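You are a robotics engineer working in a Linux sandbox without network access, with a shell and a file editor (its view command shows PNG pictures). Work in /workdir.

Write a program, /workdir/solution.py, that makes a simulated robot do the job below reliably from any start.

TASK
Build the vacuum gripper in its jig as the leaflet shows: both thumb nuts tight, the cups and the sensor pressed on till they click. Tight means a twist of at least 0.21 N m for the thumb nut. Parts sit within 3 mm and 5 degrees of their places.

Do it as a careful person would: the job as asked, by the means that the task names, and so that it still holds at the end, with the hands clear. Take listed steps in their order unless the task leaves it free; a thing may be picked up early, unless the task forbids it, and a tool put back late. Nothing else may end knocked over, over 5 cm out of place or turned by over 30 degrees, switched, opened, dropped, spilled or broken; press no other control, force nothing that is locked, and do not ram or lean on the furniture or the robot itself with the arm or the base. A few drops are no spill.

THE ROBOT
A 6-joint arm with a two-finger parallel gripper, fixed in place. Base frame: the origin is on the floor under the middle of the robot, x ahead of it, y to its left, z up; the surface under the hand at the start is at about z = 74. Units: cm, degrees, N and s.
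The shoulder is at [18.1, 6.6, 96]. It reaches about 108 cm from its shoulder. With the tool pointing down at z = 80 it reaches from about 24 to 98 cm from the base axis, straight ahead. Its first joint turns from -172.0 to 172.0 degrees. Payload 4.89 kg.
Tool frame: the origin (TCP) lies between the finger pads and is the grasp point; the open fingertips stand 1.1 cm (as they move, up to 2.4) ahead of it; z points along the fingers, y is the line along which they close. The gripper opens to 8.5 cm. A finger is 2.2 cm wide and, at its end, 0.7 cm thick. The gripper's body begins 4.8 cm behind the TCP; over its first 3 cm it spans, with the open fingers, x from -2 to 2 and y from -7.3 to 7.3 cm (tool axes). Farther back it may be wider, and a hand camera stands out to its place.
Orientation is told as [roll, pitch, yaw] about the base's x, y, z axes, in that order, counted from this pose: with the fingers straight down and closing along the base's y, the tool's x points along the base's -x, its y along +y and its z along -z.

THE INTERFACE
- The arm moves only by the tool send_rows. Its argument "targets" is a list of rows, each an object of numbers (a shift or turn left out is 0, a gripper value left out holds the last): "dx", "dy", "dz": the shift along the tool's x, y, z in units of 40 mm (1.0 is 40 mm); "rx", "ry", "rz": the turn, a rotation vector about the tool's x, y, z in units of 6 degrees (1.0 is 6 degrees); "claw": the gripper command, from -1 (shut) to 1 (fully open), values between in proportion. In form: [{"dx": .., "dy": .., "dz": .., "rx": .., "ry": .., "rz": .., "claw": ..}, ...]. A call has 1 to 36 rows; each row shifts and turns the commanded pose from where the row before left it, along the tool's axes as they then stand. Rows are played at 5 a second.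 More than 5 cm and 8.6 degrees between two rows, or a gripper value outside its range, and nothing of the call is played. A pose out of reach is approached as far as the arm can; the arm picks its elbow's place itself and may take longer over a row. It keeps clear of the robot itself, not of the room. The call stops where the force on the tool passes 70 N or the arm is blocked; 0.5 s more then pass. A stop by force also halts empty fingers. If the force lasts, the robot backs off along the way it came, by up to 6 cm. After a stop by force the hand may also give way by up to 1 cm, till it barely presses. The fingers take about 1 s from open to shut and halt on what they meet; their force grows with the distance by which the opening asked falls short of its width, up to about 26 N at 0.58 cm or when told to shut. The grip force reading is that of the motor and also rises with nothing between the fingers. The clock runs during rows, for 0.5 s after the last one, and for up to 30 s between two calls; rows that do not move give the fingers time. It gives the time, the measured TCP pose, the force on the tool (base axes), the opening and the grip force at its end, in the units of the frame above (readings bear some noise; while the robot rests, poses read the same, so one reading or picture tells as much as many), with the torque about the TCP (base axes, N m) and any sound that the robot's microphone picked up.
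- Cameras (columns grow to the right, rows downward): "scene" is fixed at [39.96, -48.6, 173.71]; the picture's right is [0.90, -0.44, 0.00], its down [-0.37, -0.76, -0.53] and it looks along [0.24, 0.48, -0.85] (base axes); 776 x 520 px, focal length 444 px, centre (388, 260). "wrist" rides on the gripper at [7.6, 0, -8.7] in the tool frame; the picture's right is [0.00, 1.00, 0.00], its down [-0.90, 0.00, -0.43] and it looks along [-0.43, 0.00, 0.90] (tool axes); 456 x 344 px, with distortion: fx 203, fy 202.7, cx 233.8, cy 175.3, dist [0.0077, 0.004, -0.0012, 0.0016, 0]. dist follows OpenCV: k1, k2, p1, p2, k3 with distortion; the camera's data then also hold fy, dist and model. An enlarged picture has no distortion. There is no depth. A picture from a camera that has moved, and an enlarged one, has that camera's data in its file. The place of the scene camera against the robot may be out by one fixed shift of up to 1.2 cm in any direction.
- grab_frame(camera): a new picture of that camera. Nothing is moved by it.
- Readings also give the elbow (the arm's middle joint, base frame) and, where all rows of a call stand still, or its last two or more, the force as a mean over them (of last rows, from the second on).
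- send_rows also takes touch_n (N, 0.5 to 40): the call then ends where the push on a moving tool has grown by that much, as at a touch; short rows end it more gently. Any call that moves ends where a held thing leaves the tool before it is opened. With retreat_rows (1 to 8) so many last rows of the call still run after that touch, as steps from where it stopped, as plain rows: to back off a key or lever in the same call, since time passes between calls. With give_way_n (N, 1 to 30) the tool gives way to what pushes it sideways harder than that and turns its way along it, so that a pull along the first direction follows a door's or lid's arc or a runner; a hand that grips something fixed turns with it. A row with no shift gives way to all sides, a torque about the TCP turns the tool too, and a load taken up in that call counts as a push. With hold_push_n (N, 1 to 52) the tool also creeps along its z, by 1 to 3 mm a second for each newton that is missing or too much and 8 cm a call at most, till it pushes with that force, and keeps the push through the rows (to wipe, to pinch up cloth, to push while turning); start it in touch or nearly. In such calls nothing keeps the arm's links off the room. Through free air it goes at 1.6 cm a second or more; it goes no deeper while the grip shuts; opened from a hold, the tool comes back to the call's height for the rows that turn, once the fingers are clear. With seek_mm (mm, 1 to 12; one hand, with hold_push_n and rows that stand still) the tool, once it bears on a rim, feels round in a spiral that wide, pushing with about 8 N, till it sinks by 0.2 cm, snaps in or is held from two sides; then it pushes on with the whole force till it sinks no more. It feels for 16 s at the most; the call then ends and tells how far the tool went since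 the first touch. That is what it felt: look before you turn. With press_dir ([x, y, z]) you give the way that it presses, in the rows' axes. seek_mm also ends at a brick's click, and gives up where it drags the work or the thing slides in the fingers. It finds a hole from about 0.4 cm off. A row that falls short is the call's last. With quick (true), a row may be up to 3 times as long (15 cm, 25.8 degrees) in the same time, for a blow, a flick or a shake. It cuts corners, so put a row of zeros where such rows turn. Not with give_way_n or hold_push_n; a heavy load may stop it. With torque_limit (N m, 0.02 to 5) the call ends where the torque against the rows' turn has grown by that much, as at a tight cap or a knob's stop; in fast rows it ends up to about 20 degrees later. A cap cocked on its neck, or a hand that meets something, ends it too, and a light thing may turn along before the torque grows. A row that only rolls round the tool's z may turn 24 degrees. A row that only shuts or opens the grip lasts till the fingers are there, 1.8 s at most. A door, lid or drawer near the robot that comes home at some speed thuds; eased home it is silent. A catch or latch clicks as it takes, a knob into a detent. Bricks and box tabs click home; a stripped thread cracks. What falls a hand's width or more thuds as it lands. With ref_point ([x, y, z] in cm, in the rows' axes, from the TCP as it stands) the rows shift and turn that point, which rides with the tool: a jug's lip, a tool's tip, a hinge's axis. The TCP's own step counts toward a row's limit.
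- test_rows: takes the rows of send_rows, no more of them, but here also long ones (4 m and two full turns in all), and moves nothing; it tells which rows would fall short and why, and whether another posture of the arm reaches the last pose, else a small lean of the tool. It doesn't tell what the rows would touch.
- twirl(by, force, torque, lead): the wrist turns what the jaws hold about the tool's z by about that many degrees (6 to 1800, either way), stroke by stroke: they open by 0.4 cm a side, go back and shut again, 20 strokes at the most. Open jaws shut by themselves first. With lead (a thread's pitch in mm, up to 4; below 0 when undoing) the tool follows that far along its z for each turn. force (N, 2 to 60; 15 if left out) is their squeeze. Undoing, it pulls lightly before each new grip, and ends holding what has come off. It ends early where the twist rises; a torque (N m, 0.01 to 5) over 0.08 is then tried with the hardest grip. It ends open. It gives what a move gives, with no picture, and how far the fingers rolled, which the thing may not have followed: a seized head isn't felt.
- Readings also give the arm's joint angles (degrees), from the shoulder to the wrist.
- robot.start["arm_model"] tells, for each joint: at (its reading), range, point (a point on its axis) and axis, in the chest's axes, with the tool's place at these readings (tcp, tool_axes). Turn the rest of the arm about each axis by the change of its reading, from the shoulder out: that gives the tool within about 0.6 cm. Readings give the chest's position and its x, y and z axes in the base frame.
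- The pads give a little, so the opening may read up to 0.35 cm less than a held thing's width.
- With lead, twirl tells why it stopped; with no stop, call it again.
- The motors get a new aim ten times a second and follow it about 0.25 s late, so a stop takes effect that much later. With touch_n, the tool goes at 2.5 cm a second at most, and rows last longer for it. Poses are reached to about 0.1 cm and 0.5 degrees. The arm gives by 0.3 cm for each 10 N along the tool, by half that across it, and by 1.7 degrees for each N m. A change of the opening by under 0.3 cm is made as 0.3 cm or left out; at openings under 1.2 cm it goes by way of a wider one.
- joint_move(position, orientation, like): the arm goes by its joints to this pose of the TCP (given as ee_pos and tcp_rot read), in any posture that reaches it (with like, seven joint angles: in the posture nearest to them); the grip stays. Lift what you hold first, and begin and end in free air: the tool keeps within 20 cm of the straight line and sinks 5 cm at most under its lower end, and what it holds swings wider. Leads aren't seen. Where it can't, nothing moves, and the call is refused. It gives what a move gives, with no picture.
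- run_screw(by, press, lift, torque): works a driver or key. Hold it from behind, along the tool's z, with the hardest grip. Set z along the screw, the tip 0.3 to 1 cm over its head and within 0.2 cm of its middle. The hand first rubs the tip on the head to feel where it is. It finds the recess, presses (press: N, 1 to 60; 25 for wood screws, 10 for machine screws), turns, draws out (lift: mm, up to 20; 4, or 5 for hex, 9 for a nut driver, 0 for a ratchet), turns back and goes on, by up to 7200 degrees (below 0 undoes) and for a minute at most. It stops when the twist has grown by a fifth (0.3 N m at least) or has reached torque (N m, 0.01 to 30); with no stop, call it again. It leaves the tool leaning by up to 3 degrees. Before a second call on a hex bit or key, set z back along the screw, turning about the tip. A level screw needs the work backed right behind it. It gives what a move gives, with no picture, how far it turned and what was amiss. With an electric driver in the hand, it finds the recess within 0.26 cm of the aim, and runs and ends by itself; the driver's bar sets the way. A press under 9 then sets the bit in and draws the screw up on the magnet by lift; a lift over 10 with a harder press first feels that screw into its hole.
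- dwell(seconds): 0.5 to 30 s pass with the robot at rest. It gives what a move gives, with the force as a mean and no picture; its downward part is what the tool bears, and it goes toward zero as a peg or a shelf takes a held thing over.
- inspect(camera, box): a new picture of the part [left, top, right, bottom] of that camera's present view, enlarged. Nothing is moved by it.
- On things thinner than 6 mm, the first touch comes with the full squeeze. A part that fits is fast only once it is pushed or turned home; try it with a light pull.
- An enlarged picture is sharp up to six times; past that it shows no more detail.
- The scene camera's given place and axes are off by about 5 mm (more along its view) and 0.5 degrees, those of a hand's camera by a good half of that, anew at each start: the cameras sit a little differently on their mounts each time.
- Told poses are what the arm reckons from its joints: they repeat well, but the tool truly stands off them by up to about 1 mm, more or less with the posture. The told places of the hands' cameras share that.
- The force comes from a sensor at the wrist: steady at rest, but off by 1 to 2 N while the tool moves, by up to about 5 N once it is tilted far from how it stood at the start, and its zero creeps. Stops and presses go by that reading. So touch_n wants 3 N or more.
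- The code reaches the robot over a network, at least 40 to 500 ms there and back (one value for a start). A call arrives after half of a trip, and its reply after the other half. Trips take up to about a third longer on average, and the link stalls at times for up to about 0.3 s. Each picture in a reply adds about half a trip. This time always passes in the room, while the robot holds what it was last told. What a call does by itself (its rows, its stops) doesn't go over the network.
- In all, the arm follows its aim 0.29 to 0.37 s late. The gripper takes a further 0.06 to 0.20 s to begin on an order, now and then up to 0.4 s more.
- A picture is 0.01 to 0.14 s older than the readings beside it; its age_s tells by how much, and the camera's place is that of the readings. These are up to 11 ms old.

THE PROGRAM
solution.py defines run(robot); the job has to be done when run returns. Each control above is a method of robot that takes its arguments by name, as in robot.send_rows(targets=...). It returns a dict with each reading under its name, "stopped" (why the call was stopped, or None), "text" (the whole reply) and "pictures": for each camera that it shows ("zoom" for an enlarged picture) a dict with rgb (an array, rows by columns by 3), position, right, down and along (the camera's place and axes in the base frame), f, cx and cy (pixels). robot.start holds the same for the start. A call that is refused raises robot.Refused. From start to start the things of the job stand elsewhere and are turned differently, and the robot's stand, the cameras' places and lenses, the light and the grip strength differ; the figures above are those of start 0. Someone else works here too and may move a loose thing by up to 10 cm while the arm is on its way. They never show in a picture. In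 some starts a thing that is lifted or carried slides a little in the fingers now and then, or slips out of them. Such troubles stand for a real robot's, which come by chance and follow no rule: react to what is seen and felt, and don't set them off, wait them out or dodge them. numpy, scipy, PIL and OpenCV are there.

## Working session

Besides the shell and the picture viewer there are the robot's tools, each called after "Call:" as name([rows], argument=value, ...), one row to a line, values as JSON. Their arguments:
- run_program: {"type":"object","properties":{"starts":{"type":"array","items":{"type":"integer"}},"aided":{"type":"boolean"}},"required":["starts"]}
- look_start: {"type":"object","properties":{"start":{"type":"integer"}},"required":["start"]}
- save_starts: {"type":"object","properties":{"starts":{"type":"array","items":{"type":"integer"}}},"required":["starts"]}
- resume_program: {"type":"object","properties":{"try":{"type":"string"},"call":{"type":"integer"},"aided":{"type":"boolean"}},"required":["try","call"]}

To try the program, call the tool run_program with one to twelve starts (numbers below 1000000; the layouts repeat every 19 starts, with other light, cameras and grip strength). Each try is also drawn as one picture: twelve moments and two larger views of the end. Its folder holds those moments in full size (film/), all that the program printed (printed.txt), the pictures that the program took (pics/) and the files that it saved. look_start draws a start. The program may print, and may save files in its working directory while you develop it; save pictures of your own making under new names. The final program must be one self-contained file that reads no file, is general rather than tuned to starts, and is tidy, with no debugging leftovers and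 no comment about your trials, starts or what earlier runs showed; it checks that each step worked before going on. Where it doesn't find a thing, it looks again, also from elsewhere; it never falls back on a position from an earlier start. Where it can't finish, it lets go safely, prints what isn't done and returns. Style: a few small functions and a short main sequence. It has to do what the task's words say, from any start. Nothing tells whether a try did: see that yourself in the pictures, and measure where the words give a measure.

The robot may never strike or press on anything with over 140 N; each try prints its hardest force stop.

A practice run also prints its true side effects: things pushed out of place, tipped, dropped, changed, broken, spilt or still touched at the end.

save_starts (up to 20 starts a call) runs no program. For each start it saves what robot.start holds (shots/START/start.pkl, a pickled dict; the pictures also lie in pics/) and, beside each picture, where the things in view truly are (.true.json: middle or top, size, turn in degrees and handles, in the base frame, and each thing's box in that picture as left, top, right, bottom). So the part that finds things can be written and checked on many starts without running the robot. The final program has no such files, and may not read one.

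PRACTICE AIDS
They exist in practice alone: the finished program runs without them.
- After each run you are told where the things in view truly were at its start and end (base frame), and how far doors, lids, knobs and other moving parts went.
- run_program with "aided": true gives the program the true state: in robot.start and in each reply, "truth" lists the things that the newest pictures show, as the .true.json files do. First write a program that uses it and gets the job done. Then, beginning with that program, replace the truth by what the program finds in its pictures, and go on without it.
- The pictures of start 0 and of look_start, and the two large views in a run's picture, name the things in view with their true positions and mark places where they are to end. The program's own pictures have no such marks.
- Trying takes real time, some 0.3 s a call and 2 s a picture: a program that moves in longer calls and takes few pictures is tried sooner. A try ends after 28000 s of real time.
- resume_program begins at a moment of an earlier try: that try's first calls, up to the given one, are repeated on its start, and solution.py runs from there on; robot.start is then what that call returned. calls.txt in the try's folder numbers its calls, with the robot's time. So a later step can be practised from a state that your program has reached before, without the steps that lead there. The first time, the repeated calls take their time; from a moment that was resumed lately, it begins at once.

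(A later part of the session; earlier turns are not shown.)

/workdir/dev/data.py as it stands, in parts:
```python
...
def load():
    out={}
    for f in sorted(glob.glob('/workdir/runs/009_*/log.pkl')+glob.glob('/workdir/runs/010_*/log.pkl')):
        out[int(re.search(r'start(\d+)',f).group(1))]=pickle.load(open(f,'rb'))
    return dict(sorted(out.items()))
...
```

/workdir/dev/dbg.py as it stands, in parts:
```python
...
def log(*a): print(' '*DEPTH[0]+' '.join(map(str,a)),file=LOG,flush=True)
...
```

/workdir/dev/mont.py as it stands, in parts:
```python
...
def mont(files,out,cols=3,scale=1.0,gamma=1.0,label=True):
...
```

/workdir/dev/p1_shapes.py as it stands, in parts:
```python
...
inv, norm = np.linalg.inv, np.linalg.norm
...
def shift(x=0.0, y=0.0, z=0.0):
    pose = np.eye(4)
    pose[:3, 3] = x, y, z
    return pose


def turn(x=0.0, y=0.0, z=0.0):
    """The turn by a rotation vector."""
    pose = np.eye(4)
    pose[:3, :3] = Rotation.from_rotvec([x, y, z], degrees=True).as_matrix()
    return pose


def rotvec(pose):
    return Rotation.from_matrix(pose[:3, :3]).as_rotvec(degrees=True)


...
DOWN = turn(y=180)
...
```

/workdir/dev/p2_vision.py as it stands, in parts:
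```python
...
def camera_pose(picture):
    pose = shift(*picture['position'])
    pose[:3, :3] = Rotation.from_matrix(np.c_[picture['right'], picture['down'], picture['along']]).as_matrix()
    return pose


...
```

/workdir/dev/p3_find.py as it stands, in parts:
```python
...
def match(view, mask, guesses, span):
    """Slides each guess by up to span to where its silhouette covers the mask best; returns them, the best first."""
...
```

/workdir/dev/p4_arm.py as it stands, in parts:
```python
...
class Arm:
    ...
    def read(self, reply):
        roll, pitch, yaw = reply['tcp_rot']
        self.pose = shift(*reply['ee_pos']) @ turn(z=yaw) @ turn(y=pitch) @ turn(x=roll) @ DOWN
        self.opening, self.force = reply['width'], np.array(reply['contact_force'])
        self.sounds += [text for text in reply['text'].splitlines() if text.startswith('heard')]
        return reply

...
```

```bash
cd /workdir && sed -n '535,668p' runs/011_start1/log.txt | cut -c1-250
```

```text
  . 296 (82.99 -19.80 77.60|0.1 0.2 89.6) F[ 0.6 -0.1  0.2] w2.79 t433.5 
  fit sight_load keeper 0.55 d [-0.03  0.02  0.01] [-0.    0.07  0.32] (82.97 -19.76 75.13|0.1 -0.6 89.3) d117
  . 298 (82.98 -19.80 79.58|0.1 0.2 89.6) F[ 0.5 -0.3 -1.1] w2.79 t435.0 
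 < take True
 > line_up  keeper@0 t435 r525
  . 299 (71.92 1.95 89.33|0.3 0.7 89.6) F[ 0.4 -0.3 -1. ] w2.79 t437.9 
  fit sight_load keeper 0.55 d [-0.01 -0.    0.14] [ 0.   -0.02  0.06] (71.89 1.97 86.71|0.3 -0.1 89.2) d118
  fit line_up beam 0.00 d [0. 0. 0.] [-0.  0. -0.] (71.91 1.93 80.16|0.0 -0.0 89.5) d119
  . 301 (71.86 1.92 87.85|-0.4 0.8 90.1) F[ 0.2 -0.4 -0.4] w2.79 t439.4 
  . 302 (71.98 1.90 87.81|0.0 1.1 89.6) F[ 0.4 -0.1 -0.6] w2.79 t440.4 
  . 303 (71.90 1.92 87.89|0.3 0.7 90.1) F[ 0.7 -0.1 -0.8] w2.79 t441.3 
 < line_up (71.91 1.93 81.36|0.0 0.0 89.5)
 > lower  (71.91 1.93 81.36|0.0 0.0 89.5) keeper@0 0 t441 r533
  < height 3.91
  . 304 (71.94 1.90 87.53|0.2 0.5 90.1) F[ 0.  -0.4  0.6] w2.79 t442.8 ['stopped in row 4: TOUCH']
  < height 3.55
  . 305 (71.72 1.86 87.57|-0.2 0.5 90.1) F[ 1.8 -0.4  5.4] w2.79 t460.1 ['the tool went since the first touch: [-0.23, -0.05, 0.03]']
  . 306 (71.68 1.81 87.58|-0.4 0.5 90.1) F[1.8 0.1 4. ] w2.79 t461.1 
  < height 3.60
  < height 3.60
 !! lower Setback('the keeper does not go in')
 > recover  t461 r622
  . 307 (71.63 1.86 89.77|-0.2 0.5 90.1) F[ 0.7 -0.2 -1. ] w2.79 t462.2 
  > put_down  t462 r625
   < plan_rest (59.00 5.94 76.58|180.0 -0.8 -89.9)
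   . 308 (58.97 5.97 78.63|0.2 0.7 90.1) F[ 0.5 -0.2 -0.5] w2.79 t464.8 
   . 309 (58.95 5.91 76.61|0.1 0.6 90.1) F[ 0.1 -0.1  1. ] w2.79 t466.6 
   . 310 (58.96 5.92 76.50|0.1 0.6 90.1) F[ 0.2 -0.3  0.3] w4.03 t467.9 
   . 311 (58.98 5.96 79.69|0.1 0.6 90.1) F[ 0.5 -0.4 -0.1] w4.03 t469.2 
 < plan_grasp G(58.93 5.94 76.48|0.0 -0.0 89.7) o4.1 True
 > examine  keeper(58.93 5.94 73.99|0.1 -0.2 89.7) m2.00 89.72 t469 r636
  . 312 (58.89 5.44 96.39|-0.1 0.2 89.7) F[ 0.4 -0.5 -0.3] w4.03 t471.0 
  update d120 + keeper(58.93 7.20 73.96|0.0 0.0 89.6) m1.83 - 
 < examine keeper(58.93 7.20 73.96|0.0 0.0 89.6) m1.83 
 > take  keeper(58.93 7.20 73.96|0.0 0.0 89.6) m1.83  t471 r640
  < plan_grasp G(58.93 7.20 76.48|0.0 -0.0 89.6) o4.1 True
  . 314 (58.90 7.22 79.69|-0.0 0.2 89.7) F[ 0.3 -0.1  0.9] w4.03 t473.6 
  fit measure keeper 1.00 d [-0.01 -0.01  0.07] [-0.41  0.13  0.01] (58.93 7.19 74.03|0.1 0.4 89.6) d121
  < plan_grasp G(58.93 7.19 76.48|0.0 -0.0 89.6) o4.1 True
  . 316 (58.98 7.12 79.66|0.2 -0.1 89.3) F[-0.2  0.2  0.3] w4.03 t474.8 
  . 317 (58.91 7.21 76.52|-0.1 -0.3 89.7) F[-0.1  0.   0.1] w4.03 t476.9 
  . 318 (58.91 7.22 76.53|-0.1 -0.3 89.7) F[ 0.3 -0.1  0.6] w2.79 t478.2 
  fit sight_load keeper 0.98 d [ 0.02 -0.01 -0.  ] [-0.    0.02  0.25] (58.92 7.16 74.03|-0.1 0.4 89.4) d122
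  . 320 (58.88 7.23 78.51|-0.1 -0.3 89.7) F[ 0.7 -0.3 -1.1] w2.79 t479.7 
 < take True
 > line_up  keeper@0 t480 r650
  . 321 (71.92 2.03 89.32|-0.1 -0.3 89.7) F[ 0.  -0.2 -0.9] w2.79 t482.4 
  fit sight_load keeper 0.95 d [-0.    0.02  0.05] [-0.   -0.1  -0.04] (71.91 1.98 86.77|-0.1 0.3 89.5) d123
  fit line_up beam 0.00 d [0. 0. 0.] [-0.  0. -0.] (71.91 1.93 80.16|0.0 -0.0 89.5) d124
  . 323 (71.95 1.97 87.87|0.1 -0.7 89.7) F[ 0.1 -0.4 -0.9] w2.79 t483.8 
 < line_up (71.91 1.93 81.36|0.0 0.0 89.5)
 > lower  (71.91 1.93 81.36|0.0 0.0 89.5) keeper@0 0 t484 r656
  < height 3.96
  . 324 (71.98 1.98 84.02|-0.1 -0.5 89.7) F[-0.8 -0.1  5.1] w2.79 t487.4 
  < height 0.11
 . 325 (71.97 2.03 84.03|0.0 -0.5 89.7) F[ 1.2 -0.8  2.7] w2.79 t488.3 
 . 326 (71.93 2.05 83.93|0.3 -0.9 89.7) F[ 0.7 -0.1  0.3] w3.97 t489.6 
 . 327 (71.88 1.99 87.92|0.1 -0.9 89.7) F[ 0.3 -0.4 -0.4] w3.97 t491.0 
 > is_home  keeper@0 t491 r668
  . 328 (71.93 3.25 91.12|-0.0 0.2 89.7) F[ 0.4 -0.4 -0.1] w3.97 t491.9 
  fit is_home beam 0.99 d [0.07 0.02 0.  ] [ 0.    0.   -0.09] (71.97 1.95 80.16|0.0 -0.0 89.4) d125
  fit is_home keeper 0.96 d [-0.05  0.07 -0.07] [ 0.06 -0.01 -0.04] (71.92 2.01 81.30|-0.0 -0.1 89.3) d126
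  fit is_home keeper 0.97 d [-0.05  0.08 -0.  ] [ 0.   -0.   -0.02] (71.92 2.02 81.36|-0.0 -0.0 89.4) d127
 < is_home True
> do  nut@-3.4 t492 r670
 < plan_grasp G(74.19 28.57 76.73|0.0 -0.0 -0.0) o4.1 True
 < plan_grasp G(73.32 47.29 76.73|-0.0 -0.0 0.0) o4.1 True
 > examine  nut(74.19 28.57 73.96|-0.0 0.0 -0.0) m1.82 0.00 t492 r670
  . 330 (76.09 28.64 87.47|-0.0 -0.2 0.2) F[ 0.8 -0.7  0.1] w3.97 t495.7 
  update d128 + nut(74.28 28.48 73.96|0.0 -0.0 0.0) m1.85 - 
 < examine nut(74.28 28.48 73.96|0.0 -0.0 0.0) m1.85 
 > take  nut(74.28 28.48 73.96|0.0 -0.0 0.0) m1.85  t496 r673
  < plan_grasp G(74.28 28.48 76.73|-0.0 -0.0 0.0) o4.1 True
  . 332 (74.25 28.43 79.90|0.3 0.1 -0.1) F[ 0.6 -0.2  0.6] w3.97 t497.2 
  fit measure nut 0.88 d [-0.  0. -0.] [-0.  0. -0.] (74.27 28.48 73.96|-0.0 -0.0 -0.0) d129
  < plan_grasp G(74.27 28.48 76.73|0.0 -0.0 -0.0) o4.1 True
  . 334 (74.24 28.44 79.90|-0.2 -0.2 -0.1) F[ 0.7 -0.3  0.6] w3.97 t498.4 
  . 335 (74.33 28.51 76.78|0.0 0.5 -0.1) F[ 0.4 -0.2  0. ] w3.97 t500.4 
  . 336 (74.33 28.51 76.78|0.0 0.5 -0.1) F[ 0.4 -0.2  0.3] w2.60 t502.1 
  fit sight_load nut 0.73 d [-0.03 -0.04 -0.  ] [-0.03  0.04 -0.  ] (74.30 28.47 73.96|0.0 0.0 0.0) d130
  . 338 (74.32 28.48 78.82|0.0 0.5 -0.1) F[ 0.5 -0.3 -0.5] w2.60 t503.6 
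 < take True
 > line_up  nut@-3.4 t504 r680
  . 339 (71.98 -1.58 88.66|0.0 0.6 89.9) F[ 0.4 -0.3  0. ] w2.60 t508.2 
  fit sight_load nut 0.67 d [0.   0.03 0.07] [0.01 0.01 0.  ] (71.99 -1.62 85.77|0.0 0.2 89.9) d131
  fit line_up flange 0.76 d [-0.02  0.01  0.  ] [-0. -0. -0.] (71.98 1.76 74.96|0.0 0.0 89.6) d132
  . 341 (71.90 -1.63 87.11|-0.5 0.3 89.4) F[ 0.8 -0.1  0.2] w2.60 t509.6 
  . 342 (71.99 -1.56 87.08|0.0 0.5 89.9) F[ 0.5 -0.3  0.4] w2.60 t510.6 
  . 343 (71.92 -1.63 87.08|0.0 0.5 89.4) F[0.4 0.  0.1] w2.60 t511.5 
 < line_up (71.96 -1.64 81.96|0.0 0.0 89.6)
 > lower  (71.96 -1.64 81.96|0.0 0.0 89.6) nut@-3.4 0.86 t512 r697
  < height 2.23
  . 344 (71.92 -1.63 86.72|0.0 0.5 89.4) F[0.7 0.1 1. ] w2.60 t513.0 ['stopped in row 5: TOUCH']
  < height 1.87
  . 345 (71.98 -1.43 85.61|0.2 0.5 89.4) F[0.5 0.2 2.1] w2.60 t517.8 ['the tool went since the first touch: [0.05, 0.2, -1.11]', 'stopped in row 4: it sank and bears again, or is held from two sides']
  < height 0.76
 > screw_down  (71.96 -1.64 81.96|0.0 0.0 89.6) t518 r729
  . 346 (71.97 -1.43 85.60|0.2 0.5 89.4) F[ 0.4 -0.1  0.3] w3.81 t519.0 
  . 347 (71.98 -1.66 85.61|0.0 -0.2 89.4) F[ 0.3 -0.4  0. ] w3.81 t519.9 
  . 348 (71.90 -1.39 85.39|0.7 -0.8 -159.7) F[0.6 0.  0.1] w3.88 t588.7 ['fingers rolled: 1150.0', 'strokes: 7']
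  . 349 (72.02 -1.40 85.03|0.4 -0.9 -159.4) F[ 0.4 -0.4  0.1] w3.88 t654.9 ['fingers rolled: 900.0', 'strokes: 6']
  . 350 (72.04 -1.39 85.01|-0.3 -0.3 -77.3) F[ 0.5 -0.6 -0.1] w3.88 t681.4 ['fingers rolled: 139.0', 'strokes: 3', 'stopped: the twist at the wrist rose to the torque asked for']
 . 351 (72.02 -1.42 88.95|-0.3 -0.3 -77.3) F[ 0.6 -0.3 -0.3] w3.88 t682.7 
 > is_home  nut@-3.4 t683 r981
  . 352 (72.12 -2.59 92.57|-0.3 0.1 -77.4) F[ 0.7 -0.2 -0.4] w3.88 t683.9 
  fit is_home keeper 0.97 d [ 0.08  0.01 -0.  ] [ 0.   -0.    0.46] (72.00 2.03 81.36|-0.0 -0.0 89.8) d133
  fit is_home nut 0.81 d [-0.03  0.05 -0.27] [-0.08 -0.01 -0.  ] (72.04 -1.58 81.69|-0.0 0.1 90.1) d134
 < is_home False
 > recover  t684 r982
  . 354 (72.13 -2.62 92.57|-0.3 0.1 -77.4) F[ 0.6 -0.1 -0.5] w3.88 t685.0 
  update d135 +  - 
 < plan_grasp G(73.32 47.29 76.73|-0.0 -0.0 0.0) o4.1 True
 > examine  nut(73.32 47.29 73.96|0.0 -0.0 0.0) m1.78 0.00 t685 r984
  . 356 (75.40 47.32 87.30|-0.4 -0.3 -0.3) F[ 1.  -0.6 -0.1] w3.88 t689.1 
  update d136 + nut(73.38 47.16 73.96|0.0 -0.0 -0.0) m1.90 - 
 < examine nut(73.38 47.16 73.96|0.0 -0.0 -0.0) m1.90 
 > take  nut(73.38 47.16 73.96|0.0 -0.0 -0.0) m1.90  t689 r987
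  < plan_grasp G(73.38 47.16 76.73|-0.0 -0.0 0.0) o4.1 True
  . 358 (73.33 47.23 79.96|0.2 -0.1 0.2) F[ 0.5  0.1 -0.3] w4.19 t690.7 
  fit measure nut 0.85 d [ 0.01 -0.02  0.  ] [-0. -0. -0.] (73.39 47.14 73.96|-0.0 -0.0 -0.0) d137
  < plan_grasp G(73.39 47.14 76.73|-0.0 -0.0 0.0) o4.1 True
  . 360 (73.44 47.09 79.96|0.2 -0.1 0.2) F[ 0.5 -0.1 -0.1] w4.19 t691.9 
  . 361 (73.40 47.16 76.75|0.0 0.3 -0.2) F[ 0.4 -0.4 -0.1] w4.19 t693.9 
  . 362 (73.39 47.16 76.74|0.0 0.3 -0.2) F[ 0.8 -0.4 -0.1] w2.79 t695.4 
  fit sight_load nut 0.72 d [ 0.03 -0.01  0.01] [-0.    0.01 -0.  ] (73.35 47.15 73.96|0.0 0.0 -0.0) d138
  . 364 (73.35 47.18 78.70|0.0 0.3 -0.2) F[ 0.4 -0.6 -0.5] w2.79 t696.9 
 < take True
 > line_up  nut@-3.4 t697 r994
  . 365 (72.35 10.10 91.73|0.1 -0.1 68.3) F[ 0.8 -0.2  0. ] w0.00 t700.8 ['heard: thud', 'stopped in row 16: the held thing left the tool']
 !! line_up Setback('the nut slipped out')
 > recover  t701 r997
  . 366 (72.35 10.10 91.74|0.0 0.1 68.3) F[ 1.  -0.2  0. ] w0.00 t701.8 
  update d139 +  - 
 > survey  7 34 t702 r998
```

```bash
cd /workdir && for s in 3 10; do grep -A5 '> is_home  sensor' runs/011_start$s/log.txt | cut -c1-150; done; for s in 1 2 3 10; do grep '^corr' runs/011_start$s/log.txt | cut -c1-100; done; for k in flange gasket manifold ejector filter beam stem keeper nut cup sensor; do echo -n "$k: "; for s in 1 2 3 10; do grep -B1 -h '< is_home' runs/011_start$s/log.txt >/dev/null; python3 - <<EOF
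import re
L=open('runs/011_start$s/log.txt').read().split('\n')
out=[]
for i,l in enumerate(L):
    if l.strip().startswith('> is_home  $k'):
        for m in L[i:i+5]:
            r=re.match(r'\s*fit is_home $k (\S+) d \[(.*?)\] \[.*?\] \((\S+) (\S+) (\S+)\|',m)
            if r: out.append('%.2f(%s)'%(float(r[5])-74,r[1]));break
print(' '.join(out),end=' | ')
EOF
done; echo; done; sed -n '518,535p' runs/011_start1/log.txt | cut -c1-200; sed -n '668,690p' runs/011_start1/log.txt | cut -c1-200
```

```text
 > is_home  sensor@0 t1084 r1365
  . 485 (72.16 -7.58 93.65|0.2 0.3 90.2) F[ 0.6 -0.5 -0.1] w2.93 t1085.3 
  fit is_home keeper 0.99 d [0.02 0.   0.  ] [0.   0.   0.01] (72.18 -8.02 81.42|-0.0 0.0 90.2) d175
  fit is_home sensor 0.90 d [-0.   -0.02  0.3 ] [-0.15  0.01 -0.  ] (72.18 -8.05 81.77|0.0 0.2 90.2) d176
 < is_home False
 > recover  t1085 r1367
 > is_home  sensor@0 t988 r1394
  . 446 (77.09 2.38 93.55|-0.2 -0.0 89.7) F[ 0.  -0.7 -1.3] w2.95 t989.5 
  fit is_home keeper 0.95 d [ 0.03 -0.   -0.  ] [-0.    0.   -0.07] (77.15 1.89 81.37|-0.0 -0.0 89.5) d168
  fit is_home sensor 0.88 d [-0.   -0.02  0.28] [-0.14  0.    0.  ] (77.15 1.86 81.70|0.0 0.1 89.5) d169
 < is_home False
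 > recover  t990 r1396
corr (-0.11 0.03 -0.08|-0.2 -0.3 0.7) jig (71.99 1.96 73.96|-0.0 0.0 89.4) leaflet (87.42 10.99 74.0
corr (-0.02 -0.03 0.01|-0.1 0.2 -0.1) jig (66.99 -17.97 73.92|-0.0 0.0 89.9) leaflet (86.12 -18.37 7
corr (0.10 -0.15 -0.24|-0.1 -0.1 0.2) jig (72.10 -7.92 74.02|0.0 -0.0 90.1) leaflet (89.53 -18.11 74
corr (-0.18 0.11 -0.46|0.1 -0.4 0.3) jig (77.11 1.92 73.97|0.0 0.0 89.6) leaflet (96.63 -0.17 74.00|
flange: 1.08(0.84) | 1.06(0.84) | 1.12(0.93) | 1.02(0.86) | 
gasket: 3.33(0.93) | 3.32(0.91) | 3.35(0.95) | 3.30(0.86) | 
manifold: 3.65(0.85) | 3.57(0.93) | 3.62(0.86) | 3.59(0.94) | 
ejector: 4.29(0.86) 4.29(0.79) | 4.19(0.77) 4.23(0.75) | 4.43(0.90) 4.33(0.79) | 4.29(0.81) 4.25(0.82) | 
filter: 4.36(0.83) | 4.18(0.79) | 4.29(0.79) | 4.22(0.79) | 
beam: 6.37(0.86) | 6.40(0.82) | 6.31(0.93) | 6.30(0.91) | 
stem: 6.44(0.85) 6.60(0.71) 6.38(0.80) 6.40(0.82) |  | 6.60(0.67) 6.62(0.76) 6.43(0.74) 6.60(0.77) | 6.44(0.77) 6.50(0.73) 6.42(0.83) 6.40(0.84) | 
keeper: 7.30(0.96) |  | 7.36(0.98) | 7.27(0.95) | 
nut: 7.69(0.81) |  | 8.04(0.89) 8.02(0.92) | 7.84(0.95) 7.75(0.88) | 
cup:  |  | 10.25(0.76) 10.29(0.79) 10.23(0.77) 10.24(0.82) | 10.02(0.72) 10.17(0.74) 10.00(0.62) 10.21(0.80) | 
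sensor:  |  | 7.77(0.90) | 7.70(0.88) | 
  fit is_home beam 0.91 d [-0.03  0.01  0.  ] [ 0.    0.   -0.07] (71.91 1.93 80.16|0.0 -0.0 89.5) d112
  fit is_home stem 0.82 d [ 0.02 -0.03 -0.11] [ 0.03  0.07 -0.  ] (72.04 13.90 80.40|0.1 -0.0 89.5) d113
  fit is_home stem 0.82 d [ 0.02 -0.07 -0.  ] [ 0.  0. -0.] (72.04 13.86 80.51|0.0 -0.0 89.5) d114
 < is_home True
> do  keeper@0 t417 r511
 < plan_grasp G(82.91 -18.36 77.41|0.0 -0.0 -89.7) o4.1 True
 > examine  keeper(82.91 -18.36 74.96|-0.0 -0.0 90.3) m1.71 -89.71 t417 r511
  . 290 (82.85 -17.85 97.25|0.2 -0.1 -89.8) F[ 0.5 -0.1  0.2] w2.36 t422.5 
  update d115 + keeper(83.00 -19.82 74.96|-0.0 0.0 89.4) m1.35 - 
 < examine keeper(83.00 -19.82 74.96|-0.0 0.0 89.4) m1.35 
 > take  keeper(83.00 -19.82 74.96|-0.0 0.0 89.4) m1.35  t422 r516
  < plan_grasp G(83.00 -19.82 77.41|0.0 -0.0 89.4) o4.1 True
  . 292 (82.98 -19.73 80.75|0.3 -0.0 89.0) F[ 0.2 -0.4  0.3] w4.15 t428.9 
  fit measure keeper 0.64 d [-0.02  0.03  0.17] [0.63 1.03 0.07] (82.98 -19.79 75.14|1.0 -0.6 89.5) d116
  < plan_grasp G(82.98 -19.79 77.59|0.0 -0.0 89.5) o4.1 True
  . 294 (82.93 -19.86 80.75|-0.1 -0.3 89.6) F[0.3 0.  0.1] w4.15 t430.1 
  . 295 (82.99 -19.80 77.61|0.1 0.2 89.6) F[0.4 0.3 0.2] w4.15 t432.1 
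  . 296 (82.99 -19.80 77.60|0.1 0.2 89.6) F[ 0.6 -0.1  0.2] w2.79 t433.5 
 > survey  7 34 t702 r998
  . 368 (62.42 -30.12 98.83|0.5 -0.0 0.1) F[ 0.5 -0.2 -0.1] w8.49 t705.5 
  . 370 (62.37 -3.96 98.85|-0.1 -0.3 0.2) F[ 0.5 -0.6 -0.2] w8.49 t708.0 
  . 372 (62.51 22.88 98.85|-0.3 0.5 -0.4) F[ 0.5 -0.5  0. ] w8.49 t710.4 
  . 374 (62.30 49.91 99.05|0.0 0.0 0.1) F[ 0.6 -0.3  0.2] w8.49 t712.9 
  . 376 (85.39 46.37 98.75|8.6 -13.4 -0.7) F[ 0.6 -0.5  0.7] w8.49 t715.1 
  . 378 (89.66 22.53 99.13|1.4 -4.3 -0.5) F[ 0.7 -0.4  0.3] w8.49 t717.4 
  . 380 (91.49 -4.02 99.17|0.0 -0.0 0.5) F[ 0.7  0.  -0.5] w8.49 t719.8 
  . 382 (88.02 -28.86 99.19|-3.1 -7.6 0.0) F[ 1.2 -0.4  1. ] w8.49 t722.3 
  update d140 + cup(63.30 -27.36 73.96|0.0 -0.0 -0.0) m1.97 - 
  update d141 +  - 
  update d142 + nut(75.57 26.45 73.96|0.0 0.0 0.0) m1.47 - 
  update d143 +  - 
  update d144 +  - 
  update d145 + nut(75.86 26.75 73.96|-0.0 -0.0 -0.0) m1.57 - 
  update d146 +  - 
  update d147 +  - 
 < plan_grasp G(75.86 26.75 76.73|0.0 -0.0 -0.0) o4.1 True
 > examine  nut(75.86 26.75 73.96|-0.0 -0.0 -0.0) m1.57 0.00 t722 r1017
  . 384 (77.75 26.81 87.37|-0.2 0.2 -0.1) F[ 0.3 -0.8 -0.2] w8.49 t729.1 
  update d148 + nut(75.82 26.65 75.39|-180.0 -0.0 -0.0) m1.74 - 
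 < examine nut(75.82 26.65 75.39|-180.0 -0.0 -0.0) m1.74 
 > take  nut(75.82 26.65 75.39|-180.0 -0.0 -0.0) m1.74  t729 r1022
```

```bash
cd /workdir && ls runs/011_start1/pics | sed -n '1,3p;$p'; ls runs/011_start1 | grep -v '^d[0-9]' | tr '\n' ' '; cd runs; python3 -c "
import sys,os;os.chdir('/workdir');sys.path.insert(0,'dev');import mont,glob
f=lambda s,n:glob.glob('runs/011_start%d/d%03d_*'%(s,n))[0]
mont.mont([f(1,115),f(1,116),f(1,118),f(1,139),f(1,141),f(1,142),f(3,175+1),f(3,42),f(3,117)],'tmp/v.png',3,.72)"
```

```text
000_scene.json
000_scene.png
000_wrist.json
649_zoom.png
calls.txt film film.png log.txt pics printed.txt solution.py state00.pkl state01.pkl state02.pkl state03.pkl state04.pkl state05.pkl state06.pkl state07.pkl state08.pkl state09.pkl state10.pkl state11.pkl state12.pkl 
```

View /workdir/tmp/v.png

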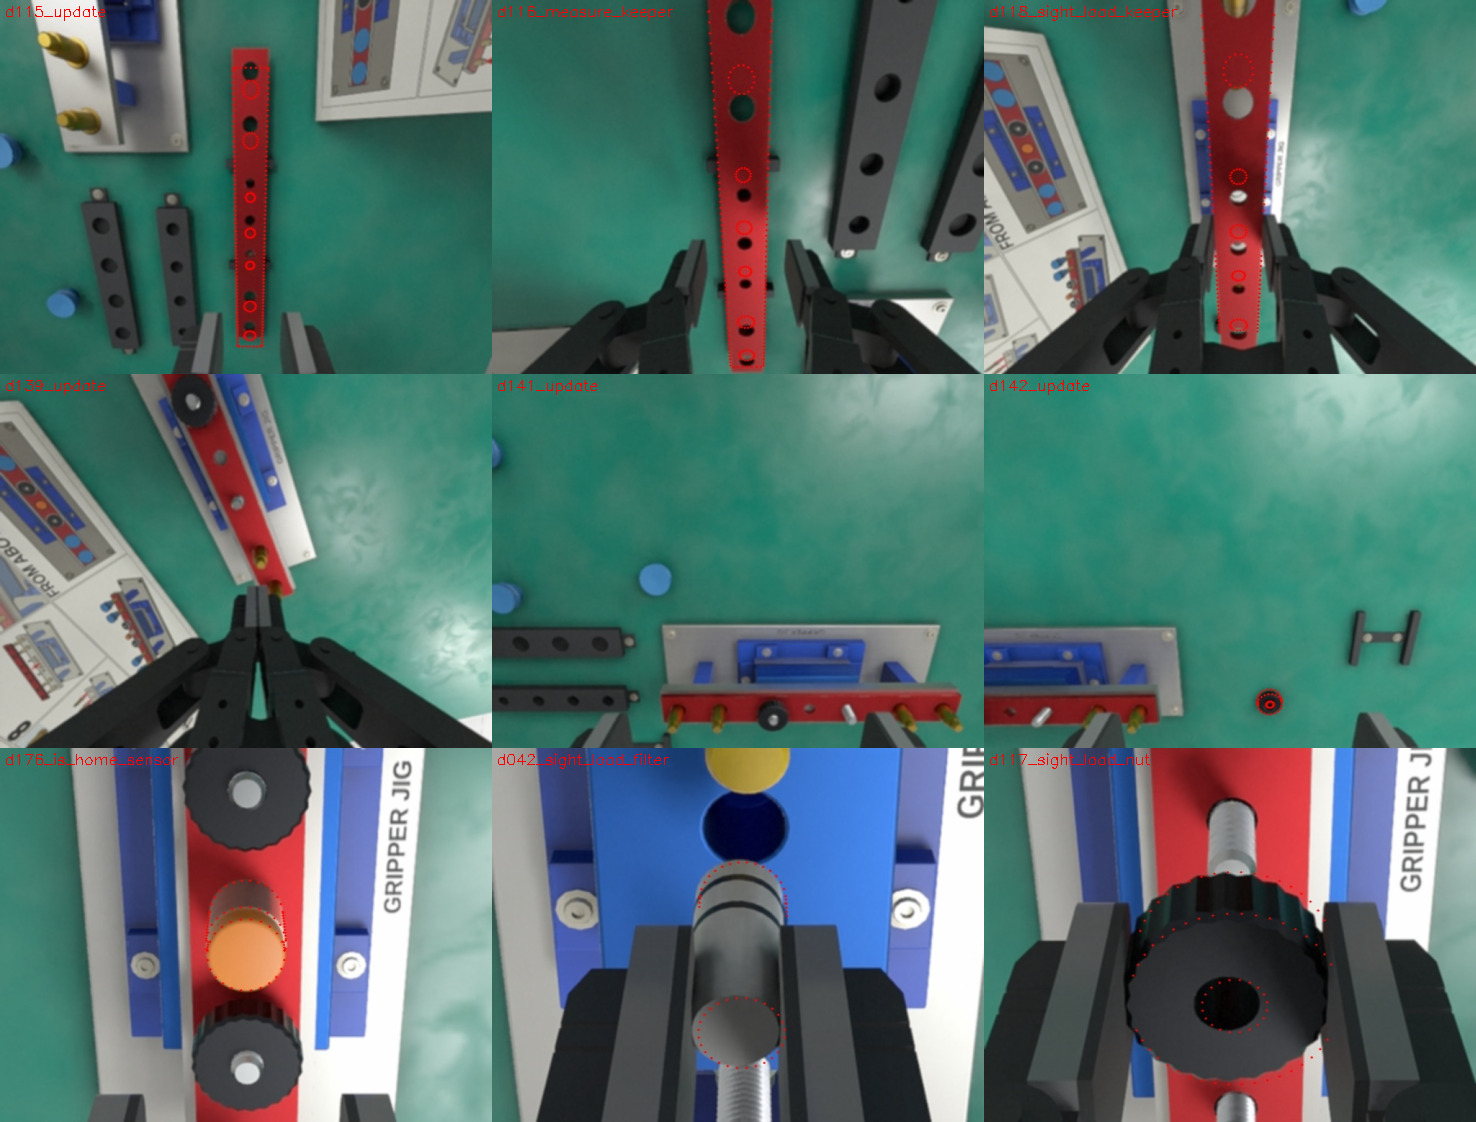

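```bash
cd /workdir && head -c 600 runs/011_start3/pics/316_zoom.json; echo; sed -n '314,319p' runs/011_start3/calls.txt | cut -c1-200; ls runs/011_start3/pics | sed -n '5,12p' | tr '\n' ' '; cat > tmp/chk.py <<'EOF'
import re,json,sys,os,pickle,numpy as np
sys.path.insert(0,'/workdir')
src=''.join(open('/workdir/dev/p%s.py'%n).read() for n in('1_shapes','2_vision'))
exec(src);np.set_printoptions(precision=2,suppress=True)
for s in (3,10):
    d='/workdir/runs/011_start%d/'%s;mount=pickle.load(open(d+'state00.pkl','rb'))['mount']
    R={}
    for l in open(d+'log.txt'):
        m=re.match(r'\s*\. (\d+) \((\S+) (\S+) (\S+)\|(\S+) (\S+) (\S+)\)',l)
        if m:
            v=list(map(float,m.groups()[1:]));R[int(m[1])]=shift(*v[:3])@turn(z=v[5])@turn(y=v[4])@turn(x=v[3])@DOWN
    E=[];prev=None
    for n in sorted(R):
        f=d+'pics/%03d_zoom.json'%(n+1)
        if os.path.exists(f) and n+1 not in R:
            j=json.load(open(f));T=camera_pose(j)@inv(mount);e=inv(R[n])@T
            E.append(np.r_[n,norm((R[n]-prev)[:3,3]),e[:3,3],rotvec(e)])
        prev=R[n]
    E=np.array(E)
    for lo,hi in((0,.3),(.3,5),(5,20),(20,99)):
        k=(E[:,1]>=lo)&(E[:,1]<hi);print(s,lo,hi,k.sum(),E[k,2:].mean(0),E[k,2:].std(0),abs(E[k,2:]).max(0))
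    if s==3: print(E[np.isin(E[:,0],(118,193,315,396,116,97,114,115))])
EOF
python3 tmp/chk.py
```

```text
{"position": [82.82, -20.0, 106.17], "right": [0.9882, 0.1531, -0.0004], "down": [0.1385, -0.8928, 0.4288], "along": [0.0652, -0.4238, -0.9034], "f": 304.3, "cx": 229.9, "cy": 258.7, "age_s": 0.035}
314 508.1 s send_rows
315 512.2 s send_rows
316 512.4 s inspect
317 513.6 s send_rows
318 516.5 s send_rows
319 518.4 s send_rows
004_zoom.json 004_zoom.png 006_zoom.json 006_zoom.png 009_zoom.json 009_zoom.png 011_zoom.json 011_zoom.png 3 0 0.3 10 [  2.86   5.67  -7.51  -1.08   0.28 -43.82] [14.01 22.47  4.74  2.47  4.31 41.12] [33.5  48.04 14.14  6.02 10.39 89.76]
3 0.3 5 3 [ -2.34   8.99   1.85  -0.04  -0.19 -53.48] [13.42 12.59  2.83  0.32  0.31 89.7 ] [ 19.55  26.8    3.88   0.48   0.44 179.83]
3 5 20 8 [ 9.16  7.72  6.11  1.44  0.77 62.79] [ 17.6    7.31   4.16  12.86   1.72 102.25] [ 41.69  19.37  12.57  30.65   5.28 177.28]
3 20 99 61 [-1.04 -1.67  1.37 -0.2   0.3   2.49] [17.27 32.74  7.69  3.42  5.63 43.12] [ 51.16  56.17  25.41   7.24  10.72 170.86]
[[115.     0.     6.2   10.46  -3.22   0.13   0.57  -0.23]
 [315.    25.35  15.93 -11.99  -9.03   0.4    0.12 170.86]]
10 0 0.3 5 [  0.92   0.37  -4.36  -0.1    0.05 -36.  ] [22.16  3.12  6.    0.28  0.25 70.19] [ 37.14   5.51  12.57   0.43   0.35 139.34]
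10 0.3 5 1 [ 4.62 -0.12  5.38  0.15  0.78  0.49] [0. 0. 0. 0. 0. 0.] [4.62 0.12 5.38 0.15 0.78 0.49]
10 5 20 15 [-0.15 -1.3  -1.17  1.63 -1.81 17.35] [18.54 16.64  7.47  6.12  7.05 76.06] [ 36.57  46.45  15.79  23.22  25.93 162.35]
10 20 99 63 [ 1.45 -0.97  1.47  0.07  0.75 -3.56] [13.82 23.22  5.56  3.03  5.78 31.27] [51.54 70.02 18.79  9.73 20.09 99.3 ]
```

```bash
cd /workdir && sed -n '690,760p' runs/011_start1/log.txt | cut -c1-200
```

```text
 > take  nut(75.82 26.65 75.39|-180.0 -0.0 -0.0) m1.74  t729 r1022
  < plan_grasp G(74.11 26.65 76.55|-0.0 -45.0 0.0) o4.1 False
  . 386 (71.83 26.59 78.88|0.1 -45.0 0.1) F[ 1.5 -1.   4.9] w4.09 t732.0 
  fit measure nut 0.86 d [-0.   -0.01 -0.01] [ 0. -0.  0.] (75.82 26.64 75.39|-180.0 -0.0 0.0) d149
  < plan_grasp G(74.11 26.64 76.55|0.0 -45.0 -0.0) o4.1 False
  . 388 (71.91 26.65 78.75|0.1 -45.0 0.1) F[ 1.5 -1.1  5. ] w4.09 t733.2 
  . 389 (74.05 26.62 76.60|0.0 -44.9 -0.4) F[ 1.6 -1.1  4.9] w4.09 t735.2 
  . 390 (74.05 26.62 76.60|0.0 -44.9 -0.4) F[ 1.5 -1.4  5.2] w2.60 t736.8 
  fit sight_load nut 0.49 d [-0.05 -0.   -0.01] [-0.01 -0.04  0.01] (75.85 26.60 75.43|-180.0 -0.0 -0.0) d150
  . 392 (74.04 26.63 78.50|0.0 -44.9 -0.4) F[ 1.4 -1.1  3.7] w2.60 t738.2 
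 < take False
 > put_down  t738 r1029
  < plan_rest (60.87 25.95 77.14|180.0 -45.1 179.6)
  . 393 (60.86 25.99 79.14|0.3 45.0 -0.3) F[-1.8 -0.2 -4.1] w2.60 t742.6 
  . 394 (60.94 25.94 77.12|-0.1 45.4 -0.1) F[-1.6 -0.4 -3.9] w2.60 t744.4 
  . 395 (60.93 25.95 77.11|-0.1 45.3 -0.1) F[-1.6 -0.3 -4.1] w3.75 t745.7 
  . 396 (63.12 25.91 79.37|-0.1 45.3 -0.1) F[-2.2  0.1 -3.8] w3.75 t747.2 
 < plan_grasp G(57.00 25.94 77.04|0.0 -45.0 -0.0) o4.1 False
 > examine  nut(59.76 25.93 75.33|-51.9 89.6 128.1) m2.00 -0.04 t747 r1037
  . 397 (60.99 25.96 88.07|-0.2 -0.3 -0.2) F[ 0.7 -0.2 -0.1] w3.75 t749.2 
  update d151 +  - 
  update d152 +  - 
 < examine None 
 > survey  7 34 t749 r1040
  . 400 (62.40 -30.08 98.78|0.2 0.0 -0.1) F[ 0.2  0.4 -0.1] w8.53 t754.0 
  . 402 (62.43 -4.10 98.98|0.0 0.0 -0.1) F[ 0.3 -0.8  0.1] w8.53 t756.4 
  . 404 (62.24 22.95 98.90|-0.4 0.1 0.3) F[ 0.5 -0.5 -0.2] w8.53 t758.9 
  . 406 (62.45 50.06 99.12|0.1 -0.1 -0.2) F[ 0.7 -0.5  0. ] w8.53 t761.4 
  . 408 (85.37 46.27 98.57|8.7 -13.2 -1.1) F[0.2 0.  1.3] w8.53 t763.7 
  . 410 (89.82 22.47 99.23|1.2 -4.2 0.2) F[ 0.5 -0.1  0.2] w8.53 t765.9 
  . 412 (91.26 -4.00 98.96|-0.2 -0.0 -0.3) F[ 0.7  0.2 -0.3] w8.53 t768.5 
  . 414 (88.21 -28.86 99.07|-2.5 -7.6 0.2) F[ 1.1 -0.4  1. ] w8.53 t770.9 
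  update d153 + cup(51.12 -25.48 73.96|0.0 0.0 -0.0) m2.03 cup(63.33 -27.40 73.96|0.0 -0.0 0.0) m1.98 cup(61.66 -12.38 73.96|-0.0 0.0 -0.0) m1.91 - 
  update d154 +  - 
  update d155 +  - 
  update d156 +  - 
  update d157 +  - 
  update d158 +  - 
  update d159 +  - 
  update d160 +  - 
 > survey  -7 42 t771 r1060
  . 416 (54.29 -44.12 106.93|-0.2 -0.3 0.3) F[ 0.4 -0.2 -0.1] w8.53 t776.1 
  . 418 (54.35 -18.05 106.93|0.0 0.3 -0.3) F[ 0.3 -0.7  0. ] w8.53 t778.6 
  . 420 (54.18 9.01 106.82|0.1 0.2 0.3) F[ 0.5 -0.2 -0.4] w8.53 t781.0 
  . 422 (54.34 35.97 106.87|-0.4 -0.1 -0.3) F[ 0.6 -0.5 -0.4] w8.53 t783.5 
  . 424 (81.18 34.99 106.95|2.0 -3.5 -0.1) F[ 0.6 -0.5 -0.3] w8.53 t785.9 
  . 426 (83.47 9.02 106.94|0.4 -0.2 0.1) F[ 0.7 -0.2 -0.3] w8.53 t788.4 
  . 428 (83.28 -17.99 107.05|-0.2 -0.0 0.2) F[ 0.8 -0.2 -0.1] w8.53 t790.8 
  . 430 (79.27 -41.75 106.77|-4.1 -7.0 0.3) F[ 1.3 -0.5  1.4] w8.53 t793.0 
  update d161 +  - 
  update d162 +  - 
  update d163 + filter(38.78 24.97 73.96|0.0 0.0 -0.0) m1.21 - 
  update d164 + gasket(67.75 12.50 76.36|-0.0 -0.0 88.9) m1.20 - filter(38.78 24.97 73.96|0.0 0.0 -0.0) m1.21
  update d165 +  - 
  update d166 +  - 
  update d167 +  - 
  update d168 + filter(104.69 -8.92 74.56|-0.1 90.0 0.0) m1.35 - 
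 > survey  0 28 t793 r1081
  . 432 (59.77 -37.00 93.02|-0.2 -0.2 0.0) F[ 0.8 -0.4  0.4] w8.53 t798.6 
  . 434 (59.70 -11.13 93.06|0.0 0.1 0.0) F[ 0.2 -0.2 -0.3] w8.53 t801.0 
  . 436 (59.76 16.00 93.06|0.0 0.1 0.0) F[ 0.  -0.6  0.1] w8.53 t803.5 
  . 438 (59.87 42.97 93.12|0.0 0.1 0.0) F[ 0.2 -0.5 -0.1] w8.53 t806.0 
  . 440 (86.37 41.63 93.31|3.9 -6.7 -0.2) F[ 0.1 -0.5  0.2] w8.53 t808.4 
  . 442 (88.66 15.92 93.11|0.2 -0.3 -0.1) F[ 0.5  0.2 -0.3] w8.53 t810.9 
  . 444 (88.65 -11.04 93.04|0.1 0.1 -0.1) F[ 0.3  0.  -0.1] w8.53 t813.3 
  . 446 (87.47 -36.45 93.27|-1.9 -3.8 0.2) F[1.1 0.  0.5] w8.53 t815.8 
  update d169 + sensor(64.68 -44.21 73.96|0.0 -0.0 -0.0) m1.76 - 
  update d170 +  - 
  update d171 +  - 
  update d172 +  - 
  update d173 +  - 
```

```bash
cd /workdir && cat > tmp/chk.py <<'EOF'
import re,json,sys,os,pickle,glob,numpy as np
src=''.join(open('/workdir/dev/p%s.py'%n).read() for n in('1_shapes','2_vision'))
exec(src);np.set_printoptions(precision=2,suppress=True)
for s in (3,10):
    d='/workdir/runs/011_start%d/'%s;mount=pickle.load(open(d+'state00.pkl','rb'))['mount']
    R={}
    for l in open(d+'log.txt'):
        m=re.match(r'\s*\. (\d+) \((\S+) (\S+) (\S+)\|(\S+) (\S+) (\S+)\)',l)
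        if m:
            v=list(map(float,m.groups()[1:]));R[int(m[1])]=shift(*v[:3])@turn(z=v[5])@turn(y=v[4])@turn(x=v[3])@DOWN
    P=dict(zip([int(l.split()[0]) for l in open(d+'calls.txt') if 'inspect' in l],sorted(glob.glob(d+'pics/*_zoom.json'))))
    E=[];prev=None
    for n in sorted(R):
        if n+1 in P:
            j=json.load(open(P[n+1]));T=camera_pose(j)@inv(mount);e=inv(R[n])@T
            E.append(np.r_[n,norm((R[n]-prev)[:3,3]),e[:3,3],rotvec(e)])
        prev=R[n]
    E=np.array(E)
    for lo,hi in((0,.3),(.3,5),(5,20),(20,99)):
        k=(E[:,1]>=lo)&(E[:,1]<hi);print(s,lo,hi,k.sum(),E[k,2:].mean(0),E[k,2:].std(0),abs(E[k,2:]).max(0))
    if s==3: print(E[np.isin(E[:,0],(118,193,315,396,116,97,114,115,312,313))])
EOF
python3 tmp/chk.py; cd /workdir; python3 -c "
import sys;sys.path.insert(0,'dev');import mont,glob
f=lambda s,n:glob.glob('runs/011_start%d/d%03d_*'%(s,n))[0]
mont.mont([f(1,148),f(1,149),f(1,150),f(1,151),f(3,116),f(3,41)],'tmp/v.png',3,.72)"
```

```text
3 0 0.3 29 [-0.01  0.01 -0.03 -0.    0.    0.01] [0.02 0.03 0.02 0.03 0.03 0.03] [0.05 0.09 0.07 0.1  0.05 0.06]
3 0.3 5 14 [ 0.03 -0.   -0.03  0.01  0.01 -0.01] [0.02 0.06 0.02 0.04 0.03 0.04] [0.08 0.1  0.08 0.08 0.06 0.06]
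3 5 20 50 [ 0.01  0.   -0.03  0.01  0.02  0.01] [0.03 0.03 0.02 0.05 0.04 0.04] [0.06 0.08 0.08 0.1  0.1  0.16]
3 20 99 161 [-0.01  0.   -0.03 -0.01  0.01  0.01] [0.03 0.03 0.02 0.08 0.05 0.04] [0.08 0.09 0.09 0.2  0.19 0.17]
[[ 97.     0.    -0.03   0.02  -0.06   0.01  -0.04   0.06]
 [115.     0.    -0.     0.02  -0.03  -0.02  -0.     0.03]
 [118.    39.47   0.04  -0.04  -0.01   0.08   0.07   0.02]
 [193.    19.54   0.06  -0.03  -0.03   0.05   0.03  -0.02]
 [312.     0.01  -0.03   0.05  -0.03   0.01   0.05  -0.02]
 [315.    25.35   0.03  -0.05  -0.04  -0.03   0.1    0.02]
 [396.    34.39   0.04  -0.06  -0.03   0.02   0.08   0.04]]
10 0 0.3 27 [ 0.02  0.02  0.03 -0.01  0.04  0.  ] [0.03 0.03 0.02 0.06 0.08 0.03] [0.11 0.1  0.06 0.2  0.24 0.06]
10 0.3 5 13 [ 0.06  0.03  0.04 -0.08  0.16 -0.01] [0.03 0.06 0.02 0.14 0.1  0.04] [0.1  0.13 0.07 0.27 0.27 0.06]
10 5 20 49 [ 0.03  0.01  0.04 -0.02  0.08 -0.01] [0.04 0.05 0.02 0.08 0.12 0.04] [0.12 0.14 0.11 0.26 0.33 0.09]
10 20 99 158 [ 0.01  0.01  0.03 -0.01  0.04 -0.01] [0.03 0.03 0.02 0.06 0.08 0.03] [0.11 0.12 0.09 0.28 0.3  0.1 ]
```

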